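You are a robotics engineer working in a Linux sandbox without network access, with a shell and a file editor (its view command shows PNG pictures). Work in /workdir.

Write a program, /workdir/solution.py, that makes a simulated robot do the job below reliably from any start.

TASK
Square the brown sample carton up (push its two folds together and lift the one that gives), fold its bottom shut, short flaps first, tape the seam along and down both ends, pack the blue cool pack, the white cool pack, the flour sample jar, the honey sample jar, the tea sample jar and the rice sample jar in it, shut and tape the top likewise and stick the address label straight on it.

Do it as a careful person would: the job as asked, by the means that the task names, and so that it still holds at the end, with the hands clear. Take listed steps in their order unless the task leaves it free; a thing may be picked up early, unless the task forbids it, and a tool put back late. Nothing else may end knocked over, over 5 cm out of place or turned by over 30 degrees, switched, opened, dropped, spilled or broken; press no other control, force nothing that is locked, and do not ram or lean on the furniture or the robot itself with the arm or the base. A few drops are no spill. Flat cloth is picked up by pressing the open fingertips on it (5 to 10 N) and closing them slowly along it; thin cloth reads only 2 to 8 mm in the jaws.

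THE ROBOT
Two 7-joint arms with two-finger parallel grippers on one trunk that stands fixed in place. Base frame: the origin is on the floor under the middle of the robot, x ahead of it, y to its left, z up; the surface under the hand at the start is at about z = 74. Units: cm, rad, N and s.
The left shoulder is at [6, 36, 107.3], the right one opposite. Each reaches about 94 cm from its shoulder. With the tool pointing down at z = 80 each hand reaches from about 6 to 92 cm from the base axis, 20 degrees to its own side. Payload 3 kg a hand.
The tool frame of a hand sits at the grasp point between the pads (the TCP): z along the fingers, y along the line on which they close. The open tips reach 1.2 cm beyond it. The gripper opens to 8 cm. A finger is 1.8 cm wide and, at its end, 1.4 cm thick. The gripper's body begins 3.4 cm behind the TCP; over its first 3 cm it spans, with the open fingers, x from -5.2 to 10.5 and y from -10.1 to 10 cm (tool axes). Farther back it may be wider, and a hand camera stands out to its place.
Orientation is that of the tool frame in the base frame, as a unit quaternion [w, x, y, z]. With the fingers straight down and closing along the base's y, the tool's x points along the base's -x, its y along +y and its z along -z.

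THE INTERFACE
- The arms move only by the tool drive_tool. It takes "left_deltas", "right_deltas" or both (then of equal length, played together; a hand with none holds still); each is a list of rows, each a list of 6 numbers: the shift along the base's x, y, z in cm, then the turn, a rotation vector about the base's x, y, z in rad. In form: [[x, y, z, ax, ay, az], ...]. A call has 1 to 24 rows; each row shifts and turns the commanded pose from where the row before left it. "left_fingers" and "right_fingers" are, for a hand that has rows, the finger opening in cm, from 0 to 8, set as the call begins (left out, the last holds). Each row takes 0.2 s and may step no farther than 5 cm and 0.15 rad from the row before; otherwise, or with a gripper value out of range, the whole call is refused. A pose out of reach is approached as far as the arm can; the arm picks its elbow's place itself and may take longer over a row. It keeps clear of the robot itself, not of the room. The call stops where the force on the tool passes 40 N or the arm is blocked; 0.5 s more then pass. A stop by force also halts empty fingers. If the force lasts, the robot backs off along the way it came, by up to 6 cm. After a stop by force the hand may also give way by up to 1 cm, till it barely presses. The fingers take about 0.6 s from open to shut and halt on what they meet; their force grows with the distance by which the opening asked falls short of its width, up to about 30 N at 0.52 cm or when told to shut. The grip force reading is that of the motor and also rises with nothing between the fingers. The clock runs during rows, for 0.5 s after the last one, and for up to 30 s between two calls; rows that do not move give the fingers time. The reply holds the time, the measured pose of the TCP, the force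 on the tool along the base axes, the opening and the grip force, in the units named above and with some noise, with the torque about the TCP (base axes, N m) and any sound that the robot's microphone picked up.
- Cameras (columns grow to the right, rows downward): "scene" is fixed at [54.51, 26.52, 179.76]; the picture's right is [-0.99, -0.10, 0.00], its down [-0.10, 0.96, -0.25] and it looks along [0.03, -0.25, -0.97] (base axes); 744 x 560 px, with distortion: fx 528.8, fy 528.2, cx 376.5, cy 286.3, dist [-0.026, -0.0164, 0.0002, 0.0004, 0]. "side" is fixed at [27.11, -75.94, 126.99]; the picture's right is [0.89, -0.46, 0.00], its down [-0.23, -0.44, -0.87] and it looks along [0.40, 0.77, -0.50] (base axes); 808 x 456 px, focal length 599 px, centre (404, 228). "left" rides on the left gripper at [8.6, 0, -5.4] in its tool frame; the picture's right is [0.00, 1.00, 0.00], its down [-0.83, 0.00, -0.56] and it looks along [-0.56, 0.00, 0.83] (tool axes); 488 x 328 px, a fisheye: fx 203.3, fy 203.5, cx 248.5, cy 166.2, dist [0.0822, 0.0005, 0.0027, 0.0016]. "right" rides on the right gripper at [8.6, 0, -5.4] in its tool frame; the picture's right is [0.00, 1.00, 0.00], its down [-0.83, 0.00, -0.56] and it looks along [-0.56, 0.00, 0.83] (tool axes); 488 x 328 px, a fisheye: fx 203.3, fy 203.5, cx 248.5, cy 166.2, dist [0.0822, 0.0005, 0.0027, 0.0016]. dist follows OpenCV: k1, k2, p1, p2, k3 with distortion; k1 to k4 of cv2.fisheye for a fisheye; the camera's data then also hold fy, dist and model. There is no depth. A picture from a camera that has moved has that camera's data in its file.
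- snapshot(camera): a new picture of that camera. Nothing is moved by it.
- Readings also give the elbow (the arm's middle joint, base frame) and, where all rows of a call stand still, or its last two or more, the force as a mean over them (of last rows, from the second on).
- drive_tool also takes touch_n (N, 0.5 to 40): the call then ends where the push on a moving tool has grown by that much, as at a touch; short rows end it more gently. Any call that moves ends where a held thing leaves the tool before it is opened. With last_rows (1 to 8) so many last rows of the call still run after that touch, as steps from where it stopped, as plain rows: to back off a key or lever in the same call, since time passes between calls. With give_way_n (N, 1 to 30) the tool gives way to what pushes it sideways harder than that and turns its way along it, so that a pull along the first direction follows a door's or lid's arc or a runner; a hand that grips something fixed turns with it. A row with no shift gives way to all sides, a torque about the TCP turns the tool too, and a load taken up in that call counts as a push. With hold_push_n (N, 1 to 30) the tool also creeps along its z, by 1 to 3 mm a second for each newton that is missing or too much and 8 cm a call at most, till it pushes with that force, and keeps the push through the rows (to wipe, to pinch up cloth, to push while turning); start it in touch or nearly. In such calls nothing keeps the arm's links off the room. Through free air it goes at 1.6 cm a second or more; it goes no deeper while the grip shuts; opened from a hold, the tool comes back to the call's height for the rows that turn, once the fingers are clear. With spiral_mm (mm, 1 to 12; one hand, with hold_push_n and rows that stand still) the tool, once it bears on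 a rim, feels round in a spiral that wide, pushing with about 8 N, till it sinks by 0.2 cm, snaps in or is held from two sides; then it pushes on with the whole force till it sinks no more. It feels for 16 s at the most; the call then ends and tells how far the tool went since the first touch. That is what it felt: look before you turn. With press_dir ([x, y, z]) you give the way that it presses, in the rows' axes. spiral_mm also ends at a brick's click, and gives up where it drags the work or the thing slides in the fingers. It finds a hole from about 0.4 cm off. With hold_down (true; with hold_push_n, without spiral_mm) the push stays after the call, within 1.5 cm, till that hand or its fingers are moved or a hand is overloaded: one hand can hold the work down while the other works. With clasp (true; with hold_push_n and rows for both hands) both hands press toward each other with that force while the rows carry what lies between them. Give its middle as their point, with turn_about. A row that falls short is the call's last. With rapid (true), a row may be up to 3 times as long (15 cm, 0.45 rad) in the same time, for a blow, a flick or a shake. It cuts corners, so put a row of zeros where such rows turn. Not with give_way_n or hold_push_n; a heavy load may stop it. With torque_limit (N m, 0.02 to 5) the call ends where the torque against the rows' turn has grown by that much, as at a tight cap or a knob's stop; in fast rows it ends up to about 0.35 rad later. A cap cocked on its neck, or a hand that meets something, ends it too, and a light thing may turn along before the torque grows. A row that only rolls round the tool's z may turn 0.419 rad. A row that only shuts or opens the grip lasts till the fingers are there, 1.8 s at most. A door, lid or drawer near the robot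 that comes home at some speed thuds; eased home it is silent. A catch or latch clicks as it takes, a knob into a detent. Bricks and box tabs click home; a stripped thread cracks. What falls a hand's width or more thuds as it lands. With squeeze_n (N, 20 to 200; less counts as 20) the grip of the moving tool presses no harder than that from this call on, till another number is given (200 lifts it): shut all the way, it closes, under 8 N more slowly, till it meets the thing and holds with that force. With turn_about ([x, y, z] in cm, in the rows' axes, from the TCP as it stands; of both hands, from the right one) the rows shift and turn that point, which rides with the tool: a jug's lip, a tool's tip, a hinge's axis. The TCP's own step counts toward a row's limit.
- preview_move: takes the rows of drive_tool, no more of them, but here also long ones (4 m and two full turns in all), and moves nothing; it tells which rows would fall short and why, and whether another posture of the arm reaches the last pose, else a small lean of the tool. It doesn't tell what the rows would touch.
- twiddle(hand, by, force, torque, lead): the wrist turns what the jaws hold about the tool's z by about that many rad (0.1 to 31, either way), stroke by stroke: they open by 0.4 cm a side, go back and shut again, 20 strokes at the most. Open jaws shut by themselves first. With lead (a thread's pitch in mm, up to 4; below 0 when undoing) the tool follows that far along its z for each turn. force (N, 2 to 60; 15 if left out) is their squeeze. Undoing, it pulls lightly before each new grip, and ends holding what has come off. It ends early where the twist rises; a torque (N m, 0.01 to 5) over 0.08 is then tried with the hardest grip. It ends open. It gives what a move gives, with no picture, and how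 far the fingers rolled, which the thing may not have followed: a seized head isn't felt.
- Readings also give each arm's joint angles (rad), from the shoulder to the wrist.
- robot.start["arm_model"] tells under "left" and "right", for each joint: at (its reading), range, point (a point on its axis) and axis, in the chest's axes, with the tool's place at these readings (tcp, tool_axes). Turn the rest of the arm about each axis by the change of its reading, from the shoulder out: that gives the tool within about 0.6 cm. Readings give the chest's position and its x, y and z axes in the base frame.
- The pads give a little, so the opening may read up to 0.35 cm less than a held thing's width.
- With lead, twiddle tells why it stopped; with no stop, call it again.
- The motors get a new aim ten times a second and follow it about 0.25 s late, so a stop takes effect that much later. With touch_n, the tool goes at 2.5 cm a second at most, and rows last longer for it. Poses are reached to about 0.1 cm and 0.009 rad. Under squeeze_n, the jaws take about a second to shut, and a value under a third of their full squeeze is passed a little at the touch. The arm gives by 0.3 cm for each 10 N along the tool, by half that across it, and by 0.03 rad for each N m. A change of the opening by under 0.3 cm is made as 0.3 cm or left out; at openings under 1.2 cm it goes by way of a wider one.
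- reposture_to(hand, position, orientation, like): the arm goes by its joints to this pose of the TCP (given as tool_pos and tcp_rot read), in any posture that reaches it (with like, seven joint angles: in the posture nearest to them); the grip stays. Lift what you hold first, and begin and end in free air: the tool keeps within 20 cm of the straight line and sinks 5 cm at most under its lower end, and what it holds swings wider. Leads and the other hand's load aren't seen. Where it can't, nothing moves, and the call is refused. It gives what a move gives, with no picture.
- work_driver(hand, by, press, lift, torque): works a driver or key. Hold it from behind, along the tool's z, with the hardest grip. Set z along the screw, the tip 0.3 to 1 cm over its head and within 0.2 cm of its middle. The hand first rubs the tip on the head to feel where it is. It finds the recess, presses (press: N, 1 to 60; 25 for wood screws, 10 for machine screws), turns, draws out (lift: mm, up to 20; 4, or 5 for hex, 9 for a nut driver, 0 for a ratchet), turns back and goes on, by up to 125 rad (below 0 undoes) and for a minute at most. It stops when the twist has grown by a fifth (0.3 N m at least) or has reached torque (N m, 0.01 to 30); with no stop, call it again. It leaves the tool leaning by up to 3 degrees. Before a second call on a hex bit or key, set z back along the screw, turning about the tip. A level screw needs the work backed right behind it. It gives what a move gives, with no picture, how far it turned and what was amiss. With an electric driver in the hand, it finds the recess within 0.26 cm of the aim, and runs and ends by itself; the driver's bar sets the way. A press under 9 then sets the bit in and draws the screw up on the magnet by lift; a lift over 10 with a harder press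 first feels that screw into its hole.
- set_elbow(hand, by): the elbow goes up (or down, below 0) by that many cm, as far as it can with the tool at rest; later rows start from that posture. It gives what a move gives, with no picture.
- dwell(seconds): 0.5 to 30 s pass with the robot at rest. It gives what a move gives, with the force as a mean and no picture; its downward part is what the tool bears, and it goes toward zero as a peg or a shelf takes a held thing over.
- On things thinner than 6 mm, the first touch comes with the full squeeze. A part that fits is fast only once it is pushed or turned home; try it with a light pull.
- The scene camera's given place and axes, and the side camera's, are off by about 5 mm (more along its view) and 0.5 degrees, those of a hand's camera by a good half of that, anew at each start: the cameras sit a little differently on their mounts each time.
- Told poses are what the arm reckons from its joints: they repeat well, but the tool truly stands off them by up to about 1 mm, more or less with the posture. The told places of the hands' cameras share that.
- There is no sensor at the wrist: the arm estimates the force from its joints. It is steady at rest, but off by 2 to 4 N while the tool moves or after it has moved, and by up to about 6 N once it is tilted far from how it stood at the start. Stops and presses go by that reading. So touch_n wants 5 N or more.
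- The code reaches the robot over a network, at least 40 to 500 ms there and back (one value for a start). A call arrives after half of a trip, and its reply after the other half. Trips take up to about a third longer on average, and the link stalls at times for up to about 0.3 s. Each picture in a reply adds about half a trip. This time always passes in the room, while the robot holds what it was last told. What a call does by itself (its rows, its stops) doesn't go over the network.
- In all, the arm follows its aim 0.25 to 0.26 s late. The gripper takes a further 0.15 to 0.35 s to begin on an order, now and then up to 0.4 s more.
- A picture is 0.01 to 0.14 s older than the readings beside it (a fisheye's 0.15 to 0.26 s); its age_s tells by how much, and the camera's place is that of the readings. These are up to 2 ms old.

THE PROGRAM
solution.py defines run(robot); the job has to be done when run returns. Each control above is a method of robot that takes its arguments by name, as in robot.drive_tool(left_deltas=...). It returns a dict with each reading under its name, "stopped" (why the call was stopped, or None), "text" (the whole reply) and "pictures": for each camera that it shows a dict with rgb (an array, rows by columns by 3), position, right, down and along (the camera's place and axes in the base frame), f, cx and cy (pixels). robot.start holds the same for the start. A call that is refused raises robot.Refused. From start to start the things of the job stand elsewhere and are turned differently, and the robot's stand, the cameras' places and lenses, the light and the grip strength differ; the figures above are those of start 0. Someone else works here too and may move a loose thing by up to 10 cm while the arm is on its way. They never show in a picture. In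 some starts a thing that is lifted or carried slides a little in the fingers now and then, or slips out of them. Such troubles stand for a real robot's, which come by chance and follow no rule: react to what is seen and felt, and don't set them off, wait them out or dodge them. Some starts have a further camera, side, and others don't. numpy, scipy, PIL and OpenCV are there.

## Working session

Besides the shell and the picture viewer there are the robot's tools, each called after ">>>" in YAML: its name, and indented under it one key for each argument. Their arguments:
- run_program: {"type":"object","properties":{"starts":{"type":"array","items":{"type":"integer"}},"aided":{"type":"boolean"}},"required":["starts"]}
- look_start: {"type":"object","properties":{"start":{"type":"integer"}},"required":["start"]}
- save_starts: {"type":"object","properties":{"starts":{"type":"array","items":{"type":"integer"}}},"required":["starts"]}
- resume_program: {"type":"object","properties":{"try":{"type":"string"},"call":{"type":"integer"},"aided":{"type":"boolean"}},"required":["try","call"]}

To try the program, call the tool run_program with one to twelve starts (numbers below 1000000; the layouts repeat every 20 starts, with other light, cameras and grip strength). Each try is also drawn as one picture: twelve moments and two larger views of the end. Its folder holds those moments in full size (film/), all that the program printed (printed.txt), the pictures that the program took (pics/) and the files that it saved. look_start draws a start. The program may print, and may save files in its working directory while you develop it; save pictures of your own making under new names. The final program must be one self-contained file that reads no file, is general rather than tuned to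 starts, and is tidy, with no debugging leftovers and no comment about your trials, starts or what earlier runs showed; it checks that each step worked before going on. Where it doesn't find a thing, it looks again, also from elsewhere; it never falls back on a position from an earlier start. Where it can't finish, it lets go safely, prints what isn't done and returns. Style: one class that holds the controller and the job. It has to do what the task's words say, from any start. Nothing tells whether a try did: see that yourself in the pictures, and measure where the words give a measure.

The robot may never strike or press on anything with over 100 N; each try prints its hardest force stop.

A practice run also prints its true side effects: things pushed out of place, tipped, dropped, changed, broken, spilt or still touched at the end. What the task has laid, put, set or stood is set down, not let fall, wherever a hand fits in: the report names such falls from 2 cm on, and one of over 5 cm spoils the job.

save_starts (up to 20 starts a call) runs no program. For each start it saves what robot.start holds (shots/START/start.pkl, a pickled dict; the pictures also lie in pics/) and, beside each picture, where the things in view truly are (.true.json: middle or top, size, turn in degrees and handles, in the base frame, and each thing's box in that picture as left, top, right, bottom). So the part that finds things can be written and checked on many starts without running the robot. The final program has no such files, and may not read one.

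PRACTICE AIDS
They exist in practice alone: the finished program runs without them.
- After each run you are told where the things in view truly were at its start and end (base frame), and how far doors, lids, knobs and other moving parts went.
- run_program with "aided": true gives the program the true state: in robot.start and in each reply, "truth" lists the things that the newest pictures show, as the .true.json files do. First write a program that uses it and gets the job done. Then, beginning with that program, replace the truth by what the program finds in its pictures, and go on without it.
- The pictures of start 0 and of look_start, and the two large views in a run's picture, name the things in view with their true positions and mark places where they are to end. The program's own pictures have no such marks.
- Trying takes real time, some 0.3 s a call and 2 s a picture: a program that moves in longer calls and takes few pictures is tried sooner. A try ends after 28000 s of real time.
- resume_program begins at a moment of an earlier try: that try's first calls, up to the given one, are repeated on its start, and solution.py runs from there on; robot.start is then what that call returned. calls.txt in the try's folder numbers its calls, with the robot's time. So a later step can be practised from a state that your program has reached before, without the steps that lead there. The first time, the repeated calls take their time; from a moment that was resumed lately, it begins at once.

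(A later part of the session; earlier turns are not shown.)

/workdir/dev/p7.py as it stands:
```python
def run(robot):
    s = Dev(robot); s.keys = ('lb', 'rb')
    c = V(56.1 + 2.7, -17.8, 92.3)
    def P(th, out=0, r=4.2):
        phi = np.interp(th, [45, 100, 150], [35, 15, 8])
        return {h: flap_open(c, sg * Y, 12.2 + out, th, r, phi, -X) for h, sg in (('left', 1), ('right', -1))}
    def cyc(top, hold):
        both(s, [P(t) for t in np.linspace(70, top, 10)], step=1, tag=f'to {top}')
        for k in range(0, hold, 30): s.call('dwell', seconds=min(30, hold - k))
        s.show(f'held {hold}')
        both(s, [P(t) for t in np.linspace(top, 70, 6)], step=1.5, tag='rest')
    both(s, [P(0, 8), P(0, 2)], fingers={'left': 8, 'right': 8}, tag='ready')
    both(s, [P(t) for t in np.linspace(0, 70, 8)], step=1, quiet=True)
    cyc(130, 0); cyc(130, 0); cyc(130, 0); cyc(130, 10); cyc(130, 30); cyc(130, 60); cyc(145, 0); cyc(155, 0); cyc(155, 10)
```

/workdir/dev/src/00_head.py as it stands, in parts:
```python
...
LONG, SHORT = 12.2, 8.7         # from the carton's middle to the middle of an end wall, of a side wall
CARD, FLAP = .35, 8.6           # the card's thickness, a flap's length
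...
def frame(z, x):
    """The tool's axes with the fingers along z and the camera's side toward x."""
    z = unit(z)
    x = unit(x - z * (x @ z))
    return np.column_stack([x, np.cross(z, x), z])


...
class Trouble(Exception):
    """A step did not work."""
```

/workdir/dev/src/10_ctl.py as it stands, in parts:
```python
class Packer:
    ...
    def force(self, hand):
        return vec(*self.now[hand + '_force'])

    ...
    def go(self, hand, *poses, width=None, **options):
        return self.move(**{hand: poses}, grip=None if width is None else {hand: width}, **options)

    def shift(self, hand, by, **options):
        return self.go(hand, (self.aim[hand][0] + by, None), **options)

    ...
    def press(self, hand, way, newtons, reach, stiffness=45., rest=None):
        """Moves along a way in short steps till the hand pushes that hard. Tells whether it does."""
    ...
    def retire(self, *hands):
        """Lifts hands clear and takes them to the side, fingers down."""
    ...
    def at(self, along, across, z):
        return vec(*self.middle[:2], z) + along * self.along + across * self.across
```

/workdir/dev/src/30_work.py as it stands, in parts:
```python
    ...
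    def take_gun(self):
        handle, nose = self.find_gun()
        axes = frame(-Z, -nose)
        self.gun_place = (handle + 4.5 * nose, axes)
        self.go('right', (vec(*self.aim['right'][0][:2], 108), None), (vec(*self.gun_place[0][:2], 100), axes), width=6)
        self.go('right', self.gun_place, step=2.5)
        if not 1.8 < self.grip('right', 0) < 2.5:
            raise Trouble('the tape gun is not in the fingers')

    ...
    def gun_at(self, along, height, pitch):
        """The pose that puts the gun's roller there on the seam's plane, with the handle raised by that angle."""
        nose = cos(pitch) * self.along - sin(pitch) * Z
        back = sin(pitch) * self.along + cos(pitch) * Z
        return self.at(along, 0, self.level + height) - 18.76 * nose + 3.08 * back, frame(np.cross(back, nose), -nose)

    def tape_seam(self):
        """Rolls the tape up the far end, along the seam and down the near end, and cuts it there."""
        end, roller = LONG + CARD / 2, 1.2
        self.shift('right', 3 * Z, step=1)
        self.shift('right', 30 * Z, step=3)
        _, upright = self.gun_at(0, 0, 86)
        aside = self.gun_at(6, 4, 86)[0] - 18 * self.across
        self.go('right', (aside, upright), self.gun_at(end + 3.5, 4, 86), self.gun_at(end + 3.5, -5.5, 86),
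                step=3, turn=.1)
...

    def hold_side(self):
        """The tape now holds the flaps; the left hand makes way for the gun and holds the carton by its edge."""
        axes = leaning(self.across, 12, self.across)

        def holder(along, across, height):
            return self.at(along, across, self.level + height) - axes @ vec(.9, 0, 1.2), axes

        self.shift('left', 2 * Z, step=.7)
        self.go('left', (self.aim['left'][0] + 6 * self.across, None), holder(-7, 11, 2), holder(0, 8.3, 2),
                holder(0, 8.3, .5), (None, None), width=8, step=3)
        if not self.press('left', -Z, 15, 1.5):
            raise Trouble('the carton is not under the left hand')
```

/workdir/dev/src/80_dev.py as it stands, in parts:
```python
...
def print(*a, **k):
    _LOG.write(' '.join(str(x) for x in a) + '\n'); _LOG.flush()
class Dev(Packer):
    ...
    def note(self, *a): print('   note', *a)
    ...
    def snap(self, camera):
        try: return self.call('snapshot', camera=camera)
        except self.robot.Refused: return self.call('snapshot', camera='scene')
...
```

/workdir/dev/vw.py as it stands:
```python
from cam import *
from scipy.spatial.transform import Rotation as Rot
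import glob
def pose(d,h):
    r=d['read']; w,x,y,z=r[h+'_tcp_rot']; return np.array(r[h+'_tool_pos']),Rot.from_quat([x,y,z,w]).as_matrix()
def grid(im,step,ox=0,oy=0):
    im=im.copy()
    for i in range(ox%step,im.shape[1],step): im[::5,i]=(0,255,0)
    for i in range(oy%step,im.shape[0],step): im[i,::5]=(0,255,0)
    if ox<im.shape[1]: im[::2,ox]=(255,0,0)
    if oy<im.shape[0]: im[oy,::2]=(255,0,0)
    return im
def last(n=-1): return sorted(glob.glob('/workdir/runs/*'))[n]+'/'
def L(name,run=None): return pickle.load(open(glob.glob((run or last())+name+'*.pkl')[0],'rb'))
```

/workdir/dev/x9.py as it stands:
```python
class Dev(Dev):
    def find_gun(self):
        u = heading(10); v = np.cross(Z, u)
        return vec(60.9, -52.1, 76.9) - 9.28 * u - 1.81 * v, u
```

```bash
cd /workdir/dev; ./lg 230 1 70
```

```text
/workdir/runs/032_start9/
== gun at call 80 qL [ 0.7  0.6  0.3  1.5 -0.4  1.   1.5] qR [ 0.1 -0.5 -0.2  2.5 -0.1  1.1  0. ]
[81] 159s gun R[56.7,-54.8,99.8] F[1,0,-1] w6.0 C[54.5,-9.0,87.6]y-160t90 fb=90 kb=90 lb=90 rb=90
[82] 162s gun R[56.7,-54.7,76.9] F[2,0,0] w6.0 C[54.5,-9.0,87.6]y-160t90 fb=90 kb=90 rb=90
[83] 164s gun R[56.6,-54.7,76.8] F[2,0,-1] w2.2 C[54.5,-9.0,87.6]y-160t90 fb=90 kb=90 rb=90
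== tape at call 83 qL [ 0.7  0.6  0.3  1.5 -0.4  1.   1.5] qR [-0.1  0.6 -0.2  2.2  0.3  0.4 -0.8]
[84] 165s tape R[56.7,-54.7,79.8] F[1,-1,-4] w2.2 C[54.5,-9.0,87.6]y-160t90 fb=90 kb=90 rb=90
[85] 168s tape R[56.6,-54.7,109.8] F[0,-1,-4] w2.2 C[54.5,-9.0,87.6]y-160t90 fb=90 kb=90 rb=90
[86] 173s tape R[72.4,-19.7,115.8] F[0,-3,-4] w2.2 C[54.5,-9.0,87.6]y-160t90 fb=90 kb=90 rb=90
[87] 175s tape R[73.8,-11.0,106.3] F[0,-2,-4] w2.2 C[54.5,-9.0,87.6]y-160t90 fb=90 kb=90 rb=90
[88] 176s tape R[72.4,-11.6,106.3] F[1,-2,-5] w2.2 C[54.5,-9.0,87.6]y-160t90 fb=90 kb=90 rb=90
[89] 177s tape R[72.0,-11.7,106.2] F[1,-2,-5] w2.2 C[54.5,-9.0,87.6]y-160t90 fb=90 kb=90 lb=90 rb=90
[90] 178s tape R[71.6,-11.8,106.3] F[2,-1,-5] w2.2 C[54.5,-9.0,87.6]y-160t90 fb=90 kb=90 lb=90 rb=90
[91] 179s tape R[71.4,-11.9,106.3] F[4,0,-5] w2.2 C[54.5,-9.0,87.6]y-160t90 fb=90 kb=90 lb=90 rb=90
[92] 180s tape R[71.3,-12.0,106.3] F[5,0,-5] w2.2 C[54.5,-9.0,87.6]y-160t90 fb=90 kb=90 lb=90 rb=90
[93] 181s tape R[71.2,-12.0,106.3] F[6,0,-5] w2.2 C[54.5,-9.0,87.6]y-160t90 fb=90 kb=90 lb=90 rb=90
   note far 0.5458096360432894
[94] 183s tape R[71.1,-12.0,108.7] F[5,-1,-6] w2.2 C[54.5,-9.0,87.7]y-160t90 fb=90 kb=90 rb=90 | ~rip
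[95] 184s tape R[71.1,-12.0,111.8] F[6,-1,-4] w2.2 C[54.5,-9.0,87.6]y-160t90 fb=90 kb=90 rb=90 | ~rip
[96] 186s tape R[70.6,-12.2,112.7] F[4,0,-4] w2.2 C[54.5,-9.0,87.6]y-160t90 fb=90 kb=90 rb=90 | ~rip
[97] 187s tape R[69.4,-12.6,113.0] F[7,1,2] w2.3 C[54.5,-9.0,87.6]y-160t90 fb=90 kb=90 rb=90
[98] 189s tape R[66.6,-13.6,113.0] F[7,0,4] w2.6 C[54.5,-9.0,87.6]y-160t90 fb=90 kb=90 rb=90
[99] 190s tape R[63.7,-14.7,113.2] F[2,-1,9] w2.7 C[54.5,-9.0,87.6]y-160t90 fb=90 kb=90 rb=90 | ~rip
[100] 192s tape L[49.5,-19.8,95.3] F[-1,0,2] w6.0 C[54.4,-8.9,87.6]y-160t90 fb=90 kb=90 lb=90 rb=90
[101] 196s tape L[54.5,-9.9,94.8] F[-1,0,3] w8.0 C[54.4,-8.9,87.6]y-160t90 fb=90 kb=90 lb=90 lw=88 rb=90 | ~rip
[102] 197s tape L[54.5,-9.9,94.5] F[-1,0,3] w8.0 C[54.4,-8.9,87.6]y-160t90 fb=90 kb=90 lb=90 lw=88 rb=90
[103] 198s tape L[54.5,-9.9,94.3] F[-1,0,7] w8.0 C[54.5,-8.9,87.6]y-160t90 fb=90 kb=90 lb=90 lw=88 rb=90
[104] 199s tape L[54.5,-9.9,94.3] F[-2,1,11] w8.0 C[54.5,-9.0,87.6]y-160t90 fb=90 kb=90 lb=90 lw=88 rb=90
[105] 200s tape L[54.5,-10.0,94.3] F[-2,1,15] w8.0 C[54.5,-9.0,87.6]y-160t90 fb=90 kb=90 lb=90 lw=88 rb=90
[106] 201s tape L[54.5,-10.0,94.3] F[-2,1,16] w8.0 C[54.5,-9.0,87.6]y-160t90 fb=90 kb=90 lb=90 lw=88 rb=90
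[107] 202s tape L[54.5,-10.0,94.3] F[-2,1,16] w8.0 C[54.5,-9.0,87.6]y-160t90 fb=90 kb=90 lb=90 lw=88 rb=90
[108] 203s tape L[54.5,-10.0,94.3] F[-2,1,18] w8.0 C[54.5,-9.0,87.6]y-160t90 fb=90 kb=90 lb=90 lw=88 rb=90
[109] 205s tape R[54.4,-18.1,112.7] F[2,-1,9] w2.2 C[54.5,-9.0,87.6]y-160t90 fb=90 kb=90 lb=90 lw=88 rb=90 | ~rip
[110] 208s tape R[43.4,-22.1,110.3] F[2,-2,3] w2.2 C[54.5,-9.1,87.6]y-160t90 fb=90 kb=90 lb=90 lw=88 rb=90 | ~rip,rip
[111] 211s tape R[34.6,-25.4,108.2] F[1,-1,2] w2.2 C[54.5,-9.1,87.6]y-160t90 fb=90 kb=90 lb=90 lw=88 rb=90 | ~rip,rip
[112] 212s tape R[33.9,-25.6,108.0] F[0,-1,5] w2.3 C[54.5,-9.1,87.6]y-160t90 fb=90 kb=90 lb=90 lw=88 rb=90
[113] 213s tape R[33.9,-25.6,106.6] F[-1,-2,7] w2.5 C[54.5,-9.0,87.6]y-160t90 fb=90 kb=90 lb=90 lw=88 rb=90
[114] 215s tape R[33.9,-25.6,104.6] F[-1,-1,7] w2.7 C[54.5,-9.0,87.6]y-160t90 fb=90 kb=90 lb=90 lw=88 rb=90 | ~rip
[115] 216s tape R[34.0,-25.6,102.6] F[1,-1,8] w3.0 C[54.5,-9.0,87.6]y-160t90 fb=90 kb=90 lb=90 lw=88 rb=90
[116] 217s tape R[35.5,-25.1,103.8] F[-2,-3,9] w3.1 C[54.5,-9.0,87.6]y-160t90 fb=90 kb=90 lb=90 lw=88 rb=90 | ~rip
[117] 218s tape R[36.6,-24.7,104.6] F[-2,-2,11] w3.2 C[54.5,-9.0,87.6]y-160t90 fb=90 kb=90 lb=90 lw=88 rb=90
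[118] 219s tape R[37.7,-24.3,105.2] F[-2,-3,13] w3.2 C[54.5,-9.0,87.6]y-160t90 fb=90 kb=90 lb=90 lw=88 rb=90
[119] 220s tape R[38.9,-23.8,105.8] F[0,-3,16] w3.3 C[54.5,-9.0,87.6]y-160t90 fb=90 kb=90 lb=90 lw=88 rb=90 | ~rip
TROUBLE the tape was not cut
```

View /workdir/runs/032_start9/film.png

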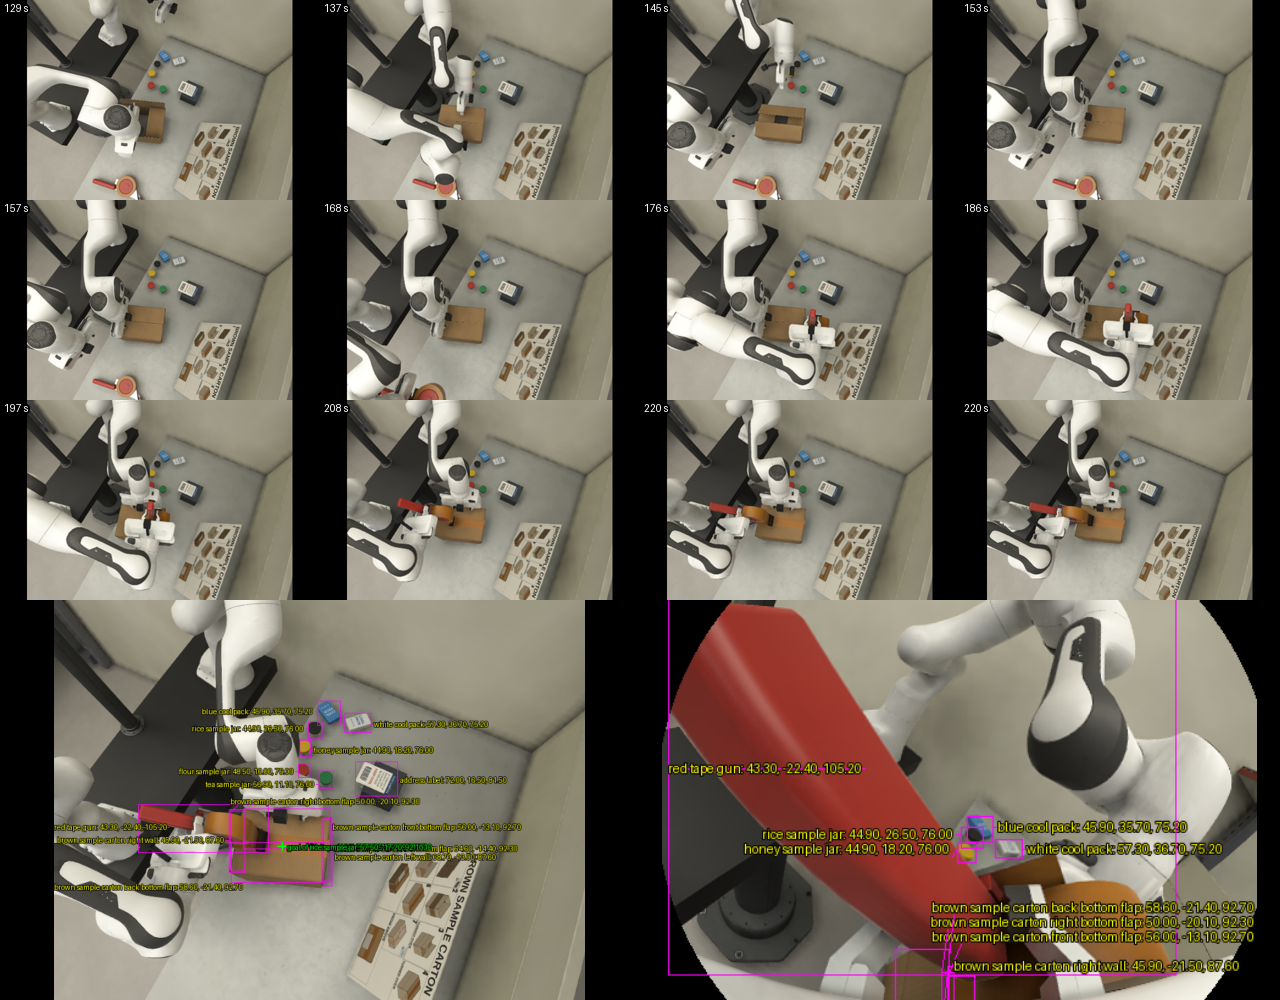

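```bash
cd /workdir; ls runs/032_start9 runs/032_start9/film; cat dev/mont.py; ls runs | head -40; grep -n "tape\|gun" dev/p6.py dev/p7.py | head -30
```

```text
runs/032_start9:
120_end_side.pkl
calls.txt
film
film.png
log.txt
pics
printed.txt
solution.py
state_gun.pkl
state_tape.pkl

runs/032_start9/film:
00_129s.png
01_137s.png
02_145s.png
03_153s.png
04_157s.png
05_168s.png
06_176s.png
07_186s.png
08_197s.png
09_208s.png
10_220s.png
11_220s.png
import sys
from vw import *
# usage: mont.py [run] cols scale crop(x0,y0,x1,y1 or -) names...
a=sys.argv[1:]; run=last()
if a[0].startswith('r'): run=glob.glob('/workdir/runs/'+a[0][1:]+'*')[0]+'/'; a=a[1:]
cols,sc=int(a[0]),float(a[1]); crop=None if a[2]=='-' else list(map(int,a[2].split(',')))
files=[]
for n in a[3:]: files+=sorted(glob.glob(run+'pics/'+n+'.png'))
ims=[]
for f in files:
    im=cv2.imread(f)
    if crop: im=im[crop[1]:crop[3],crop[0]:crop[2]]
    im=cv2.resize(im,None,fx=sc,fy=sc,interpolation=cv2.INTER_AREA if sc<1 else cv2.INTER_CUBIC)
    cv2.putText(im,f.split('/')[-1][:-4],(3,14),0,.5,(0,255,255),1); ims.append(im)
h=max(i.shape[0] for i in ims); w=max(i.shape[1] for i in ims)
W=np.zeros((h*((len(ims)+cols-1)//cols),w*cols,3),np.uint8)
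for k,i in enumerate(ims): W[k//cols*h:k//cols*h+i.shape[0],k%cols*w:k%cols*w+i.shape[1]]=i
cv2.imwrite('/workdir/v/a.png',W); print(len(ims),W.shape)
002_start2
003_start9
004_start9
005_start9
006_start9
007_start9
008_start9
009_start9
010_start9
011_start9
012_start9
013_start9
014_start9
015_start9
016_start9
017_start9
018_start9
019_start9
020_start9
021_start9
022_start9
023_start9
024_start9
025_start9
026_start9
027_start9
028_start9
029_start17
029_start2
029_start9
030_start9
031_start9
032_start9
dev/p6.py:2:    s = Dev(robot); s.keys = ('fb', 'kb'); g = gun9()
```

```bash
cd /workdir/dev; cat > zf.py <<'EOF'
import sys,cv2,glob,numpy as np,pickle
# zf.py RUN scale crop names...  (film frames or pkl snapshots)
d=sorted(glob.glob('/workdir/runs/'+sys.argv[1]+'*'))[-1]; sc=float(sys.argv[2]); crop=None if sys.argv[3]=='-' else list(map(int,sys.argv[3].split(','))); cols=int(sys.argv[4])
ims=[]
for n in sys.argv[5:]:
    for f in sorted(glob.glob(f'{d}/{n}*.pkl') or glob.glob(f'{d}/film/{n}_*')):
        im=pickle.load(open(f,'rb'))['pic']['rgb'][...,::-1] if f.endswith('pkl') else cv2.imread(f)
        if crop: im=im[crop[1]:crop[3],crop[0]:crop[2]]
        im=cv2.resize(np.ascontiguousarray(im),None,fx=sc,fy=sc,interpolation=cv2.INTER_AREA if sc<1 else cv2.INTER_CUBIC)
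        cv2.putText(im,f.split('/')[-1][:-4],(3,14),0,.5,(0,255,255),1); ims.append(im)
h=max(i.shape[0] for i in ims); w=max(i.shape[1] for i in ims)
W=np.zeros((h*((len(ims)+cols-1)//cols),w*cols,3),np.uint8)
for k,i in enumerate(ims): W[k//cols*h:k//cols*h+i.shape[0],k%cols*w:k%cols*w+i.shape[1]]=i
cv2.imwrite('/workdir/v/a.png',W); print(len(ims),W.shape)
EOF
python3 zf.py 032 1 - 2 10 120
```

```text
2 (456, 1616, 3)
```

View /workdir/v/a.png

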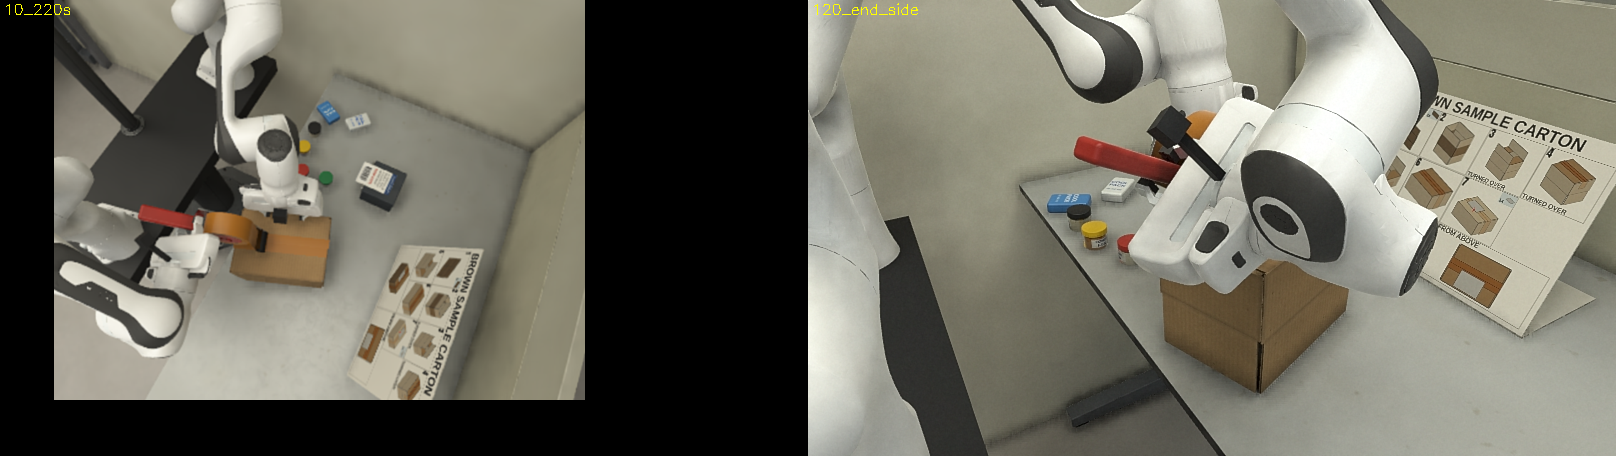

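```bash
cd /workdir/dev; python3 - <<'EOF'
s=open('src/30_work.py').read()
a=s.index('    def tape_seam(self):'); b=s.index('    def hold_side(self):')
new='''    def roll_on(self, along, height, pitch, way, newtons, stiffness, rest):
        """Feels for the carton with the roller, from that place on. Tells how far it went."""
        start = self.gun_at(along, height, pitch)
        self.go('right', start, (None, None), (None, None), step=.6)
        if not self.press('right', way, newtons, 3, stiffness, rest):
            raise Trouble('the roller does not meet the carton')
        return (self.aim['right'][0] - start[0]) @ way

    def tape_seam(self):
        """Rolls the tape up the far end, along the seam and down the near end, and cuts it there."""
        end = LONG + CARD / 2
        self.shift('right', 3 * Z, step=1)
        self.shift('right', 30 * Z, step=3)
        _, upright = self.gun_at(0, 0, 86)
        aside = self.gun_at(6, 4, 86)[0] - 18 * self.across
        self.go('right', (aside, upright), self.gun_at(end + 3.5, 4, 86), self.gun_at(end + 3.5, -5.5, 86),
                step=3, turn=.1)
        self.go('right', self.gun_at(end + 2.5, -5.5, 86), (None, None), (None, None), step=.5)
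        rest = self.force('right')
        far = end + 2.2 - self.roll_on(end + 2.2, -5.5, 86, -self.along, 6, 12, rest)
        self.go('right', self.gun_at(far, 0, 86), self.gun_at(far, .8, 86), self.gun_at(far - .4, 1.3, 86), step=.6)
        top = 1.3 - self.roll_on(far - 1.2, 1.3, 86, -Z, 10, 35, rest)
        self.note('far', far - end, 'top', top)
        self.go('right', self.gun_at(far - 4, top, 88), self.gun_at(far - 8.5, top, 88), step=.6)
        self.hold_side()
        self.gun_reach += .87 - top
        near = far - 2 * end - .55
        for along, height, pitch in ((0, .75, 70), (-6, .55, 52), (near + 1, .4, 40), (near - .7, .4, 40)):
            self.go('right', self.gun_at(along, height, pitch), step=1, turn=.06)
        self.go('right', self.gun_at(near - 1.7, .3, 40), self.gun_at(near - 1.7, -.8, 40), (None, None), (None, None), step=.4)
        rest = self.force('right')
        wall = near - 1.5 + self.roll_on(near - 1.5, -.8, 40, self.along, 5.5, 12, rest)
        self.note('near', wall - near)
        for height in (-2.5, -4, -5.5):
            self.go('right', self.gun_at(wall, height, 40), step=.6)
        for pitch in (48, 52, 56, 60):
            self.go('right', self.gun_at(wall, -5.5, pitch), turn=.04)
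            if 'snap' in self.now['text']:
                break
        else:
            raise Trouble('the tape was not cut')
        self.go('right', self.gun_at(near - 4, -5, pitch), self.gun_at(near - 4, 5, pitch), step=1.5)
        self.shift('right', -18 * self.across + 6 * self.along)
        self.shift('left', 3 * Z, step=1.5)

'''
s=s[:a]+new+s[b:]
s=s.replace("self.at(along, 0, self.level + height) - 18.76 * nose + 3.08 * back, frame(np.cross(back, nose), -nose)","self.at(along, 0, self.level + height) - self.gun_reach * nose + 3.08 * back, frame(np.cross(back, nose), -nose)")
s=s.replace("        self.gun_place = (handle + 4.5 * nose, axes)\n","        self.gun_place, self.gun_reach = (handle + 4.5 * nose, axes), 18.76\n")
s=s.replace("self.gun_reach += .87 - top","self.gun_reach += top - .87")
open('src/30_work.py','w').write(s)
EOF
cat >> x9.py <<'EOF'
    def turn_upright(self):
        self.retire('left'); 
        for al, cam in ((-1, 'near'), (1, 'far')):
            if al < 0: self.go('right', (self.at(-22, -10, 104), frame(-Z, -self.along)))
            else: self.go('right', (self.at(0, -10, 115), None), (self.at(20, -16, 104), frame(-Z, -self.across)))
            self.snap('right')
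        self.retire('right'); self.snap('side'); self.snap('scene')
        super().turn_upright()
EOF
./b from=031:gun x=x9.py until=flip check=tape,flip
```

```text
resume 031_start9 call 80
```

>>> resume_program:
  try: "031_start9"
  call: 80
  aided: true

```text
start 9: the program ran to its end; ended at 298 s after 84 calls; force stops 0; side effects: none; picture: runs/033_start9/film.png
truly, at the start (base frame, cm): brown sample carton middle [59.0, -8.5, 74.2], turned -90.0 degrees; blue cool pack middle [45.9, 35.7, 75.2], turned -120.0 degrees; brown sample carton inside top [54.5, -8.5, 82.8], turned -90.0 degrees; white cool pack middle [57.3, 36.7, 75.2], turned -44.0 degrees; flour sample jar middle [48.5, 10.0, 76.0], turned -102.0 degrees; honey sample jar middle [44.9, 18.2, 76.0], turned 13.0 degrees; tea sample jar middle [57.0, 10.0, 76.0], turned -75.0 degrees; rice sample jar middle [44.9, 26.5, 76.0], turned 106.0 degrees; address label middle [72.0, 16.5, 81.5], turned -90.0 degrees; brown sample carton left bottom flap middle [50.0, -5.0, 74.9], turned to 0.0 degrees (shut 90.0, open 0.0); brown sample carton front bottom flap middle [49.6, -8.5, 74.2], turned to 0.0 degrees (shut 90.0, open 0.0); brown sample carton left wall middle [59.0, -5.0, 74.9], turned to 2.0 degrees (shut 90.0, open 0.0); brown sample carton back bottom flap middle [49.6, -25.5, 75.2], turned to 0.0 degrees (shut 90.0, open 0.0); brown sample carton left top flap middle [68.0, -5.0, 74.9], turned to 0.0 degrees (shut 90.0, open 0.0); brown sample carton back wall middle [59.0, -25.5, 75.2], turned to 178.0 degrees (shut 90.0, open 0.0); brown sample carton front top flap middle [68.4, -8.5, 74.2], turned to 0.0 degrees (shut 90.0, open 0.0)
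truly, at the end (base frame, cm): brown sample carton middle [54.1, -8.9, 79.2], turned 19.0 degrees; blue cool pack middle [45.9, 35.7, 75.2], turned -120.0 degrees; brown sample carton inside top [56.9, -17.1, 74.8], turned 19.0 degrees; white cool pack middle [57.3, 36.7, 75.2], turned -44.0 degrees; flour sample jar middle [48.5, 10.0, 76.0], turned -102.0 degrees; honey sample jar middle [44.9, 18.2, 76.0], turned 13.0 degrees; tea sample jar middle [56.9, 11.1, 76.0], turned -67.0 degrees; rice sample jar middle [44.9, 26.5, 76.0], turned 106.0 degrees; address label middle [72.0, 16.5, 81.5], turned -90.0 degrees; brown sample carton back top flap middle [60.2, -25.0, 88.6], turned to 0.9 degrees (shut 90.0, open 0.0); brown sample carton front top flap middle [54.1, -8.9, 88.6], turned to 0.2 degrees (shut 90.0, open 0.0); brown sample carton right top flap middle [68.6, -12.9, 88.2], turned to 0.0 degrees (shut 90.0, open 0.0); brown sample carton back wall middle [60.2, -25.1, 79.2], turned to 91.5 degrees (shut 90.0, open 0.0); brown sample carton left top flap middle [45.7, -21.1, 88.2], turned to 0.0 degrees (shut 90.0, open 0.0); brown sample carton right wall middle [68.6, -12.9, 79.2], turned to 88.5 degrees (shut 90.0, open 0.0); brown sample carton back bottom flap middle [58.8, -21.0, 74.2], turned to 90.0 degrees (shut 90.0, open 0.0)
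truly, parts that move: brown sample carton left bottom flap turns from 90 (shut) to 0 (open) degrees: 0 at the start, 0 to 90 on the way, 89.9 at the end; brown sample carton front bottom flap turns from 90 (shut) to 0 (open) degrees: 0 at the start, 0 to 90.3 on the way, 90.2 at the end; brown sample carton left wall turns from 90 (shut) to 0 (open) degrees: 2 at the start, 2 to 88.5 on the way, 88.5 at the end; brown sample carton back bottom flap turns from 90 (shut) to 0 (open) degrees: 0 at the start, 0 to 90.3 on the way, 90 at the end; brown sample carton left top flap turns from 90 (shut) to 0 (open) degrees: 0 at the start, 0 to 0 on the way, 0 at the end; brown sample carton back wall turns from 90 (shut) to 0 (open) degrees: 178 at the start, 91.5 to 178 on the way, 91.5 at the end; brown sample carton front top flap turns from 90 (shut) to 0 (open) degrees: 0 at the start, 0 to 0.2 on the way, 0.2 at the end; brown sample carton right bottom flap turns from 90 (shut) to 0 (open) degrees: 90 at the start, 89.9 to 90 on the way, 89.9 at the end
```

```bash
cd /workdir/dev; ./lg 190 1 90 | sed 's/fb=90 kb=90//; s/[lr]b=90//g' | tail -n +10
```

```text
[87] 175s tape R[73.8,-11.1,106.3] F[1,-3,-5] w2.2 C[54.5,-9.0,87.6]y-160t90  
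[88] 176s tape R[72.9,-11.4,106.3] F[1,-2,-5] w2.2 C[54.5,-9.0,87.6]y-160t90  
[89] 177s tape R[72.6,-11.5,106.3] F[1,-2,-5] w2.2 C[54.5,-9.0,87.6]y-160t90  
[90] 178s tape R[72.2,-11.6,106.3] F[1,-2,-5] w2.2 C[54.5,-9.0,87.6]y-160t90  
[91] 179s tape R[71.8,-11.7,106.3] F[1,-2,-5] w2.2 C[54.5,-9.0,87.6]y-160t90   
[92] 180s tape R[71.5,-11.9,106.3] F[3,0,-5] w2.2 C[54.5,-9.0,87.6]y-160t90   
[93] 181s tape R[71.3,-12.0,106.3] F[5,0,-4] w2.2 C[54.5,-9.0,87.6]y-160t90   
[94] 182s tape R[71.2,-12.0,106.3] F[5,0,-5] w2.2 C[54.5,-9.0,87.6]y-160t90   
[95] 183s tape R[71.2,-12.0,106.3] F[5,0,-5] w2.2 C[54.5,-9.0,87.6]y-160t90   
[96] 184s tape R[71.0,-12.1,106.3] F[5,0,-4] w2.2 C[54.5,-9.0,87.6]y-160t90   
[97] 185s tape R[71.0,-12.1,106.3] F[5,0,-4] w2.2 C[54.5,-9.0,87.6]y-160t90   
[98] 186s tape R[70.9,-12.1,106.3] F[5,0,-5] w2.2 C[54.5,-9.0,87.6]y-160t90   
[99] 187s tape R[70.8,-12.2,106.4] F[6,1,-5] w2.2 C[54.5,-9.0,87.6]y-160t90   
[100] 190s tape R[70.2,-12.3,113.2] F[2,-2,-1] w2.2 C[54.5,-9.0,87.6]y-160t90   | ~rip,rip,rip
[101] 192s tape R[69.5,-12.6,113.2] F[0,-2,-2] w2.2 C[54.5,-9.0,87.6]y-160t90  
[102] 193s tape R[69.5,-12.6,113.2] F[1,-2,3] w2.2 C[54.5,-9.0,87.6]y-160t90  
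[103] 194s tape R[69.5,-12.6,113.2] F[1,-2,5] w2.2 C[54.5,-9.0,87.6]y-160t90  
   note far 0.10016136018487387 top 1.0314285714285802
[104] 197s tape R[63.2,-14.8,113.1] F[1,-1,5] w2.2 C[54.5,-9.0,87.6]y-160t90   | ~rip,rip
[105] 198s tape L[49.5,-19.8,95.3] F[0,0,0] w6.0 C[54.5,-9.0,87.6]y-160t90   
[106] 202s tape L[54.5,-9.9,94.8] F[0,0,3] w8.0 C[54.5,-9.0,87.6]y-160t90   lw=88 
[107] 203s tape L[54.5,-9.9,94.5] F[-1,0,3] w8.0 C[54.5,-9.0,87.6]y-160t90   lw=88 
[108] 204s tape L[54.5,-9.9,94.3] F[-2,0,6] w8.0 C[54.5,-9.0,87.6]y-160t90   lw=88 
[109] 205s tape L[54.5,-9.9,94.3] F[-2,0,10] w8.0 C[54.5,-9.0,87.6]y-160t90   lw=88 
[110] 206s tape L[54.5,-10.0,94.3] F[-2,0,14] w8.0 C[54.5,-9.0,87.6]y-160t90   lw=88 
[111] 207s tape L[54.5,-10.0,94.3] F[-2,0,16] w8.0 C[54.5,-9.0,87.6]y-160t90   lw=88 
[112] 208s tape L[54.5,-10.0,94.3] F[-2,0,16] w8.0 C[54.5,-9.0,87.6]y-160t90   lw=88 
[113] 209s tape L[54.5,-10.0,94.3] F[-3,0,18] w8.0 C[54.5,-9.0,87.6]y-160t90   lw=88 
[114] 212s tape R[53.9,-18.2,112.8] F[2,-1,8] w2.2 C[54.5,-9.0,87.6]y-160t90   lw=88  | ~rip
[115] 215s tape R[43.0,-22.2,110.4] F[1,0,3] w2.2 C[54.5,-9.0,87.6]y-160t90   lw=88  | ~rip,rip
[116] 217s tape R[34.3,-25.3,108.0] F[0,-2,2] w2.2 C[54.5,-9.0,87.6]y-160t90   lw=88  | ~rip,rip
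[117] 218s tape R[32.7,-25.9,107.7] F[0,-2,-4] w2.2 C[54.5,-9.0,87.6]y-160t90   lw=88 
[118] 220s tape R[31.8,-26.2,106.6] F[0,-2,-4] w2.2 C[54.5,-9.1,87.6]y-160t90   lw=88 
[119] 222s tape R[32.0,-26.2,106.6] F[1,-2,-4] w2.2 C[54.5,-9.1,87.6]y-160t90   lw=88 
[120] 222s tape R[32.3,-26.0,106.5] F[1,-2,-4] w2.2 C[54.5,-9.1,87.6]y-160t90   lw=88 
[121] 223s tape R[32.7,-25.9,106.5] F[1,-2,-4] w2.2 C[54.5,-9.1,87.6]y-160t90   lw=88 
[122] 224s tape R[33.0,-25.7,106.6] F[-1,-2,-4] w2.2 C[54.5,-9.1,87.6]y-160t90   lw=88 
[123] 225s tape R[33.4,-25.6,106.5] F[-4,-3,-4] w2.2 C[54.5,-9.0,87.6]y-160t90   lw=88  | ~rip
[124] 226s tape R[33.4,-25.6,106.6] F[-4,-4,-4] w2.2 C[54.5,-9.0,87.6]y-160t90   lw=88 
   note near 0.1709748853126385
[125] 228s tape R[33.5,-25.6,104.9] F[-3,-4,-4] w2.2 C[54.6,-9.0,87.6]y-159t90   lw=88  | ~rip
[126] 229s tape R[33.5,-25.6,103.3] F[-3,-3,-4] w2.2 C[54.6,-9.0,87.6]y-159t90   lw=88  | ~rip
[127] 230s tape R[33.5,-25.6,101.8] F[-3,-4,-4] w2.2 C[54.6,-9.0,87.6]y-159t90   lw=88 
[128] 231s tape R[35.5,-24.9,103.4] F[-4,-4,-5] w2.2 C[54.6,-9.0,87.6]y-159t90   lw=88  | ~snap
[129] 234s tape R[31.6,-26.3,114.0] F[0,-2,-5] w2.2 C[54.6,-9.0,87.6]y-159t90   lw=88 
[130] 235s tape R[43.4,-41.1,114.0] F[1,-1,-4] w2.2 C[54.6,-9.0,87.6]y-159t90   lw=88 
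[131] 236s tape L[54.6,-9.9,96.4] F[0,-1,1] w8.0 C[54.5,-8.9,87.6]y-159t90   lw=88 
   box believed [ 57. -17.] 20.0 true [57.6, -17.1, 92.1] 21.0
== putgun at call 132 qL [ 0.2  0.5  0.6  1.9 -0.3  0.7 -0.3] qR [-0.2  0.1 -0.4  2.1  0.9  2.3 -0.1]
[133] 242s putgun R[56.7,-54.8,85.4] F[0,0,-3] w2.2 C[54.5,-8.9,87.6]y-159t90   lw=88 
[134] 243s putgun R[56.7,-54.8,79.8] F[1,-1,-4] w2.2 C[54.5,-8.9,87.6]y-159t90   lw=88 
[135] 244s putgun R[56.7,-54.8,77.0] F[0,-1,-2] w2.2 C[54.5,-8.9,87.6]y-159t90   lw=88 
[136] 246s putgun R[56.7,-54.8,77.0] F[0,-1,0] w6.0 C[54.5,-8.9,87.6]y-159t90   lw=88 
[137] 248s putgun R[56.6,-54.8,102.0] F[1,-2,-1] w6.0 C[54.5,-8.9,87.6]y-159t90   lw=88 
== flip at call 137 qL [ 0.2  0.5  0.6  1.9 -0.3  0.7 -0.3] qR [-0.   0.  -0.3  2.2  0.   0.9 -0.5]
[138] 252s flip L[45.1,38.0,110.1] F[0,-1,3] w8.0 C[54.5,-8.9,87.6]y-159t90 kb=90 
[139] 255s flip R[40.1,-33.9,103.9] F[1,1,-1] w6.0 C[54.5,-8.9,87.6]y-159t90   
[141] 259s flip R[81.7,-25.2,103.9] F[1,0,-1] w6.0 C[54.5,-8.9,87.6]y-159t90   lw=88
[143] 263s flip R[45.4,-38.0,109.9] F[0,-2,0] w6.0 C[54.5,-8.9,87.6]y-159t90   
[146] 269s flip L[49.3,-5.8,89.6] F[1,-2,2] w3.0 R[58.5,-30.7,89.5] F[0,-2,0] w3.0 C[54.5,-8.9,87.6]y-159t90   
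[147] 270s flip L[50.2,-8.4,89.7] F[0,-1,2] w3.0 R[57.5,-28.0,89.5] F[1,-2,0] w3.0 C[54.5,-8.9,87.6]y-159t90   
[148] 271s flip L[50.4,-8.6,89.6] F[0,-1,3] w3.0 R[57.4,-27.9,89.5] F[1,-2,0] w3.0 C[54.5,-8.7,87.6]y-160t90   
[149] 272s flip L[50.4,-8.7,89.7] F[-2,3,4] w3.0 R[57.4,-27.8,89.5] F[2,-5,0] w3.0 C[54.5,-8.7,87.6]y-160t90   
[150] 273s flip L[50.4,-8.7,89.7] F[-3,6,5] w3.0 R[57.4,-27.9,89.5] F[4,-8,-1] w3.0 C[54.5,-8.8,87.6]y-160t90   
[151] 277s flip L[59.5,-5.4,91.2] F[-3,7,4] w3.0 R[66.4,-24.5,91.1] F[3,-10,-1] w3.0 C[58.2,-7.4,87.2]y-44t90   
[152] 279s flip L[59.5,-5.5,90.3] F[-2,6,7] w3.0 R[66.4,-24.6,90.1] F[4,-12,1] w3.0 C[58.3,-7.4,86.4]y-68t91   
[153] 280s flip L[58.1,-2.0,90.1] F[1,-3,3] w3.0 R[67.6,-27.9,90.0] F[0,-2,-1] w3.0 C[58.1,-7.3,86.4]y-70t91   
[154] 284s flip L[53.7,-4.2,92.6] F[1,-1,2] w3.0 R[62.8,-29.0,92.4] F[0,-1,-2] w3.0 C[58.1,-7.3,86.4]y-70t91   
[155] 286s flip L[54.7,-6.9,92.6] F[0,-2,3] w3.0 R[61.9,-26.4,92.4] F[0,-1,0] w3.0 C[58.1,-7.3,86.4]y-70t91   
[156] 287s flip L[54.8,-7.0,92.6] F[0,0,3] w3.0 R[61.8,-26.3,92.5] F[0,-2,0] w3.0 C[58.1,-7.2,86.4]y-70t91   
[157] 288s flip L[54.8,-7.0,92.6] F[-2,4,4] w2.9 R[61.8,-26.2,92.5] F[1,-6,0] w3.0 C[58.2,-7.2,86.4]y-71t91   
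[158] 289s flip L[54.8,-7.1,92.6] F[-4,9,6] w2.9 R[61.8,-26.3,92.5] F[3,-10,0] w3.0 C[58.2,-7.3,86.4]y-70t91   
[159] 293s flip L[59.4,-5.5,83.5] F[-4,6,3] w3.0 R[66.5,-24.6,83.5] F[4,-10,-1] w3.0 C[54.3,-8.8,80.0]y19t90   
[160] 294s flip L[59.4,-5.5,82.4] F[-4,5,4] w3.0 R[66.5,-24.6,82.4] F[4,-9,1] w3.0 C[54.1,-8.9,79.2]y19t90   
[161] 296s flip L[58.2,-2.1,82.5] F[1,-3,2] w3.0 R[67.6,-27.9,82.3] F[0,-1,-2] w3.0 C[54.1,-8.9,79.2]y19t90   
[162] 297s flip L[58.3,-2.0,102.5] F[-2,-2,2] w3.0 R[67.7,-27.9,102.3] F[1,-2,-1] w3.0 C[54.1,-8.9,79.2]y19t90  
   box believed [ 57. -17.] 20.0 true [56.9, -17.1, 74.8] 19.0
```

```bash
cd /workdir/dev; python3 zf.py 033 1 - 2 140 142 144 164
```

```text
4 (912, 1616, 3)
```

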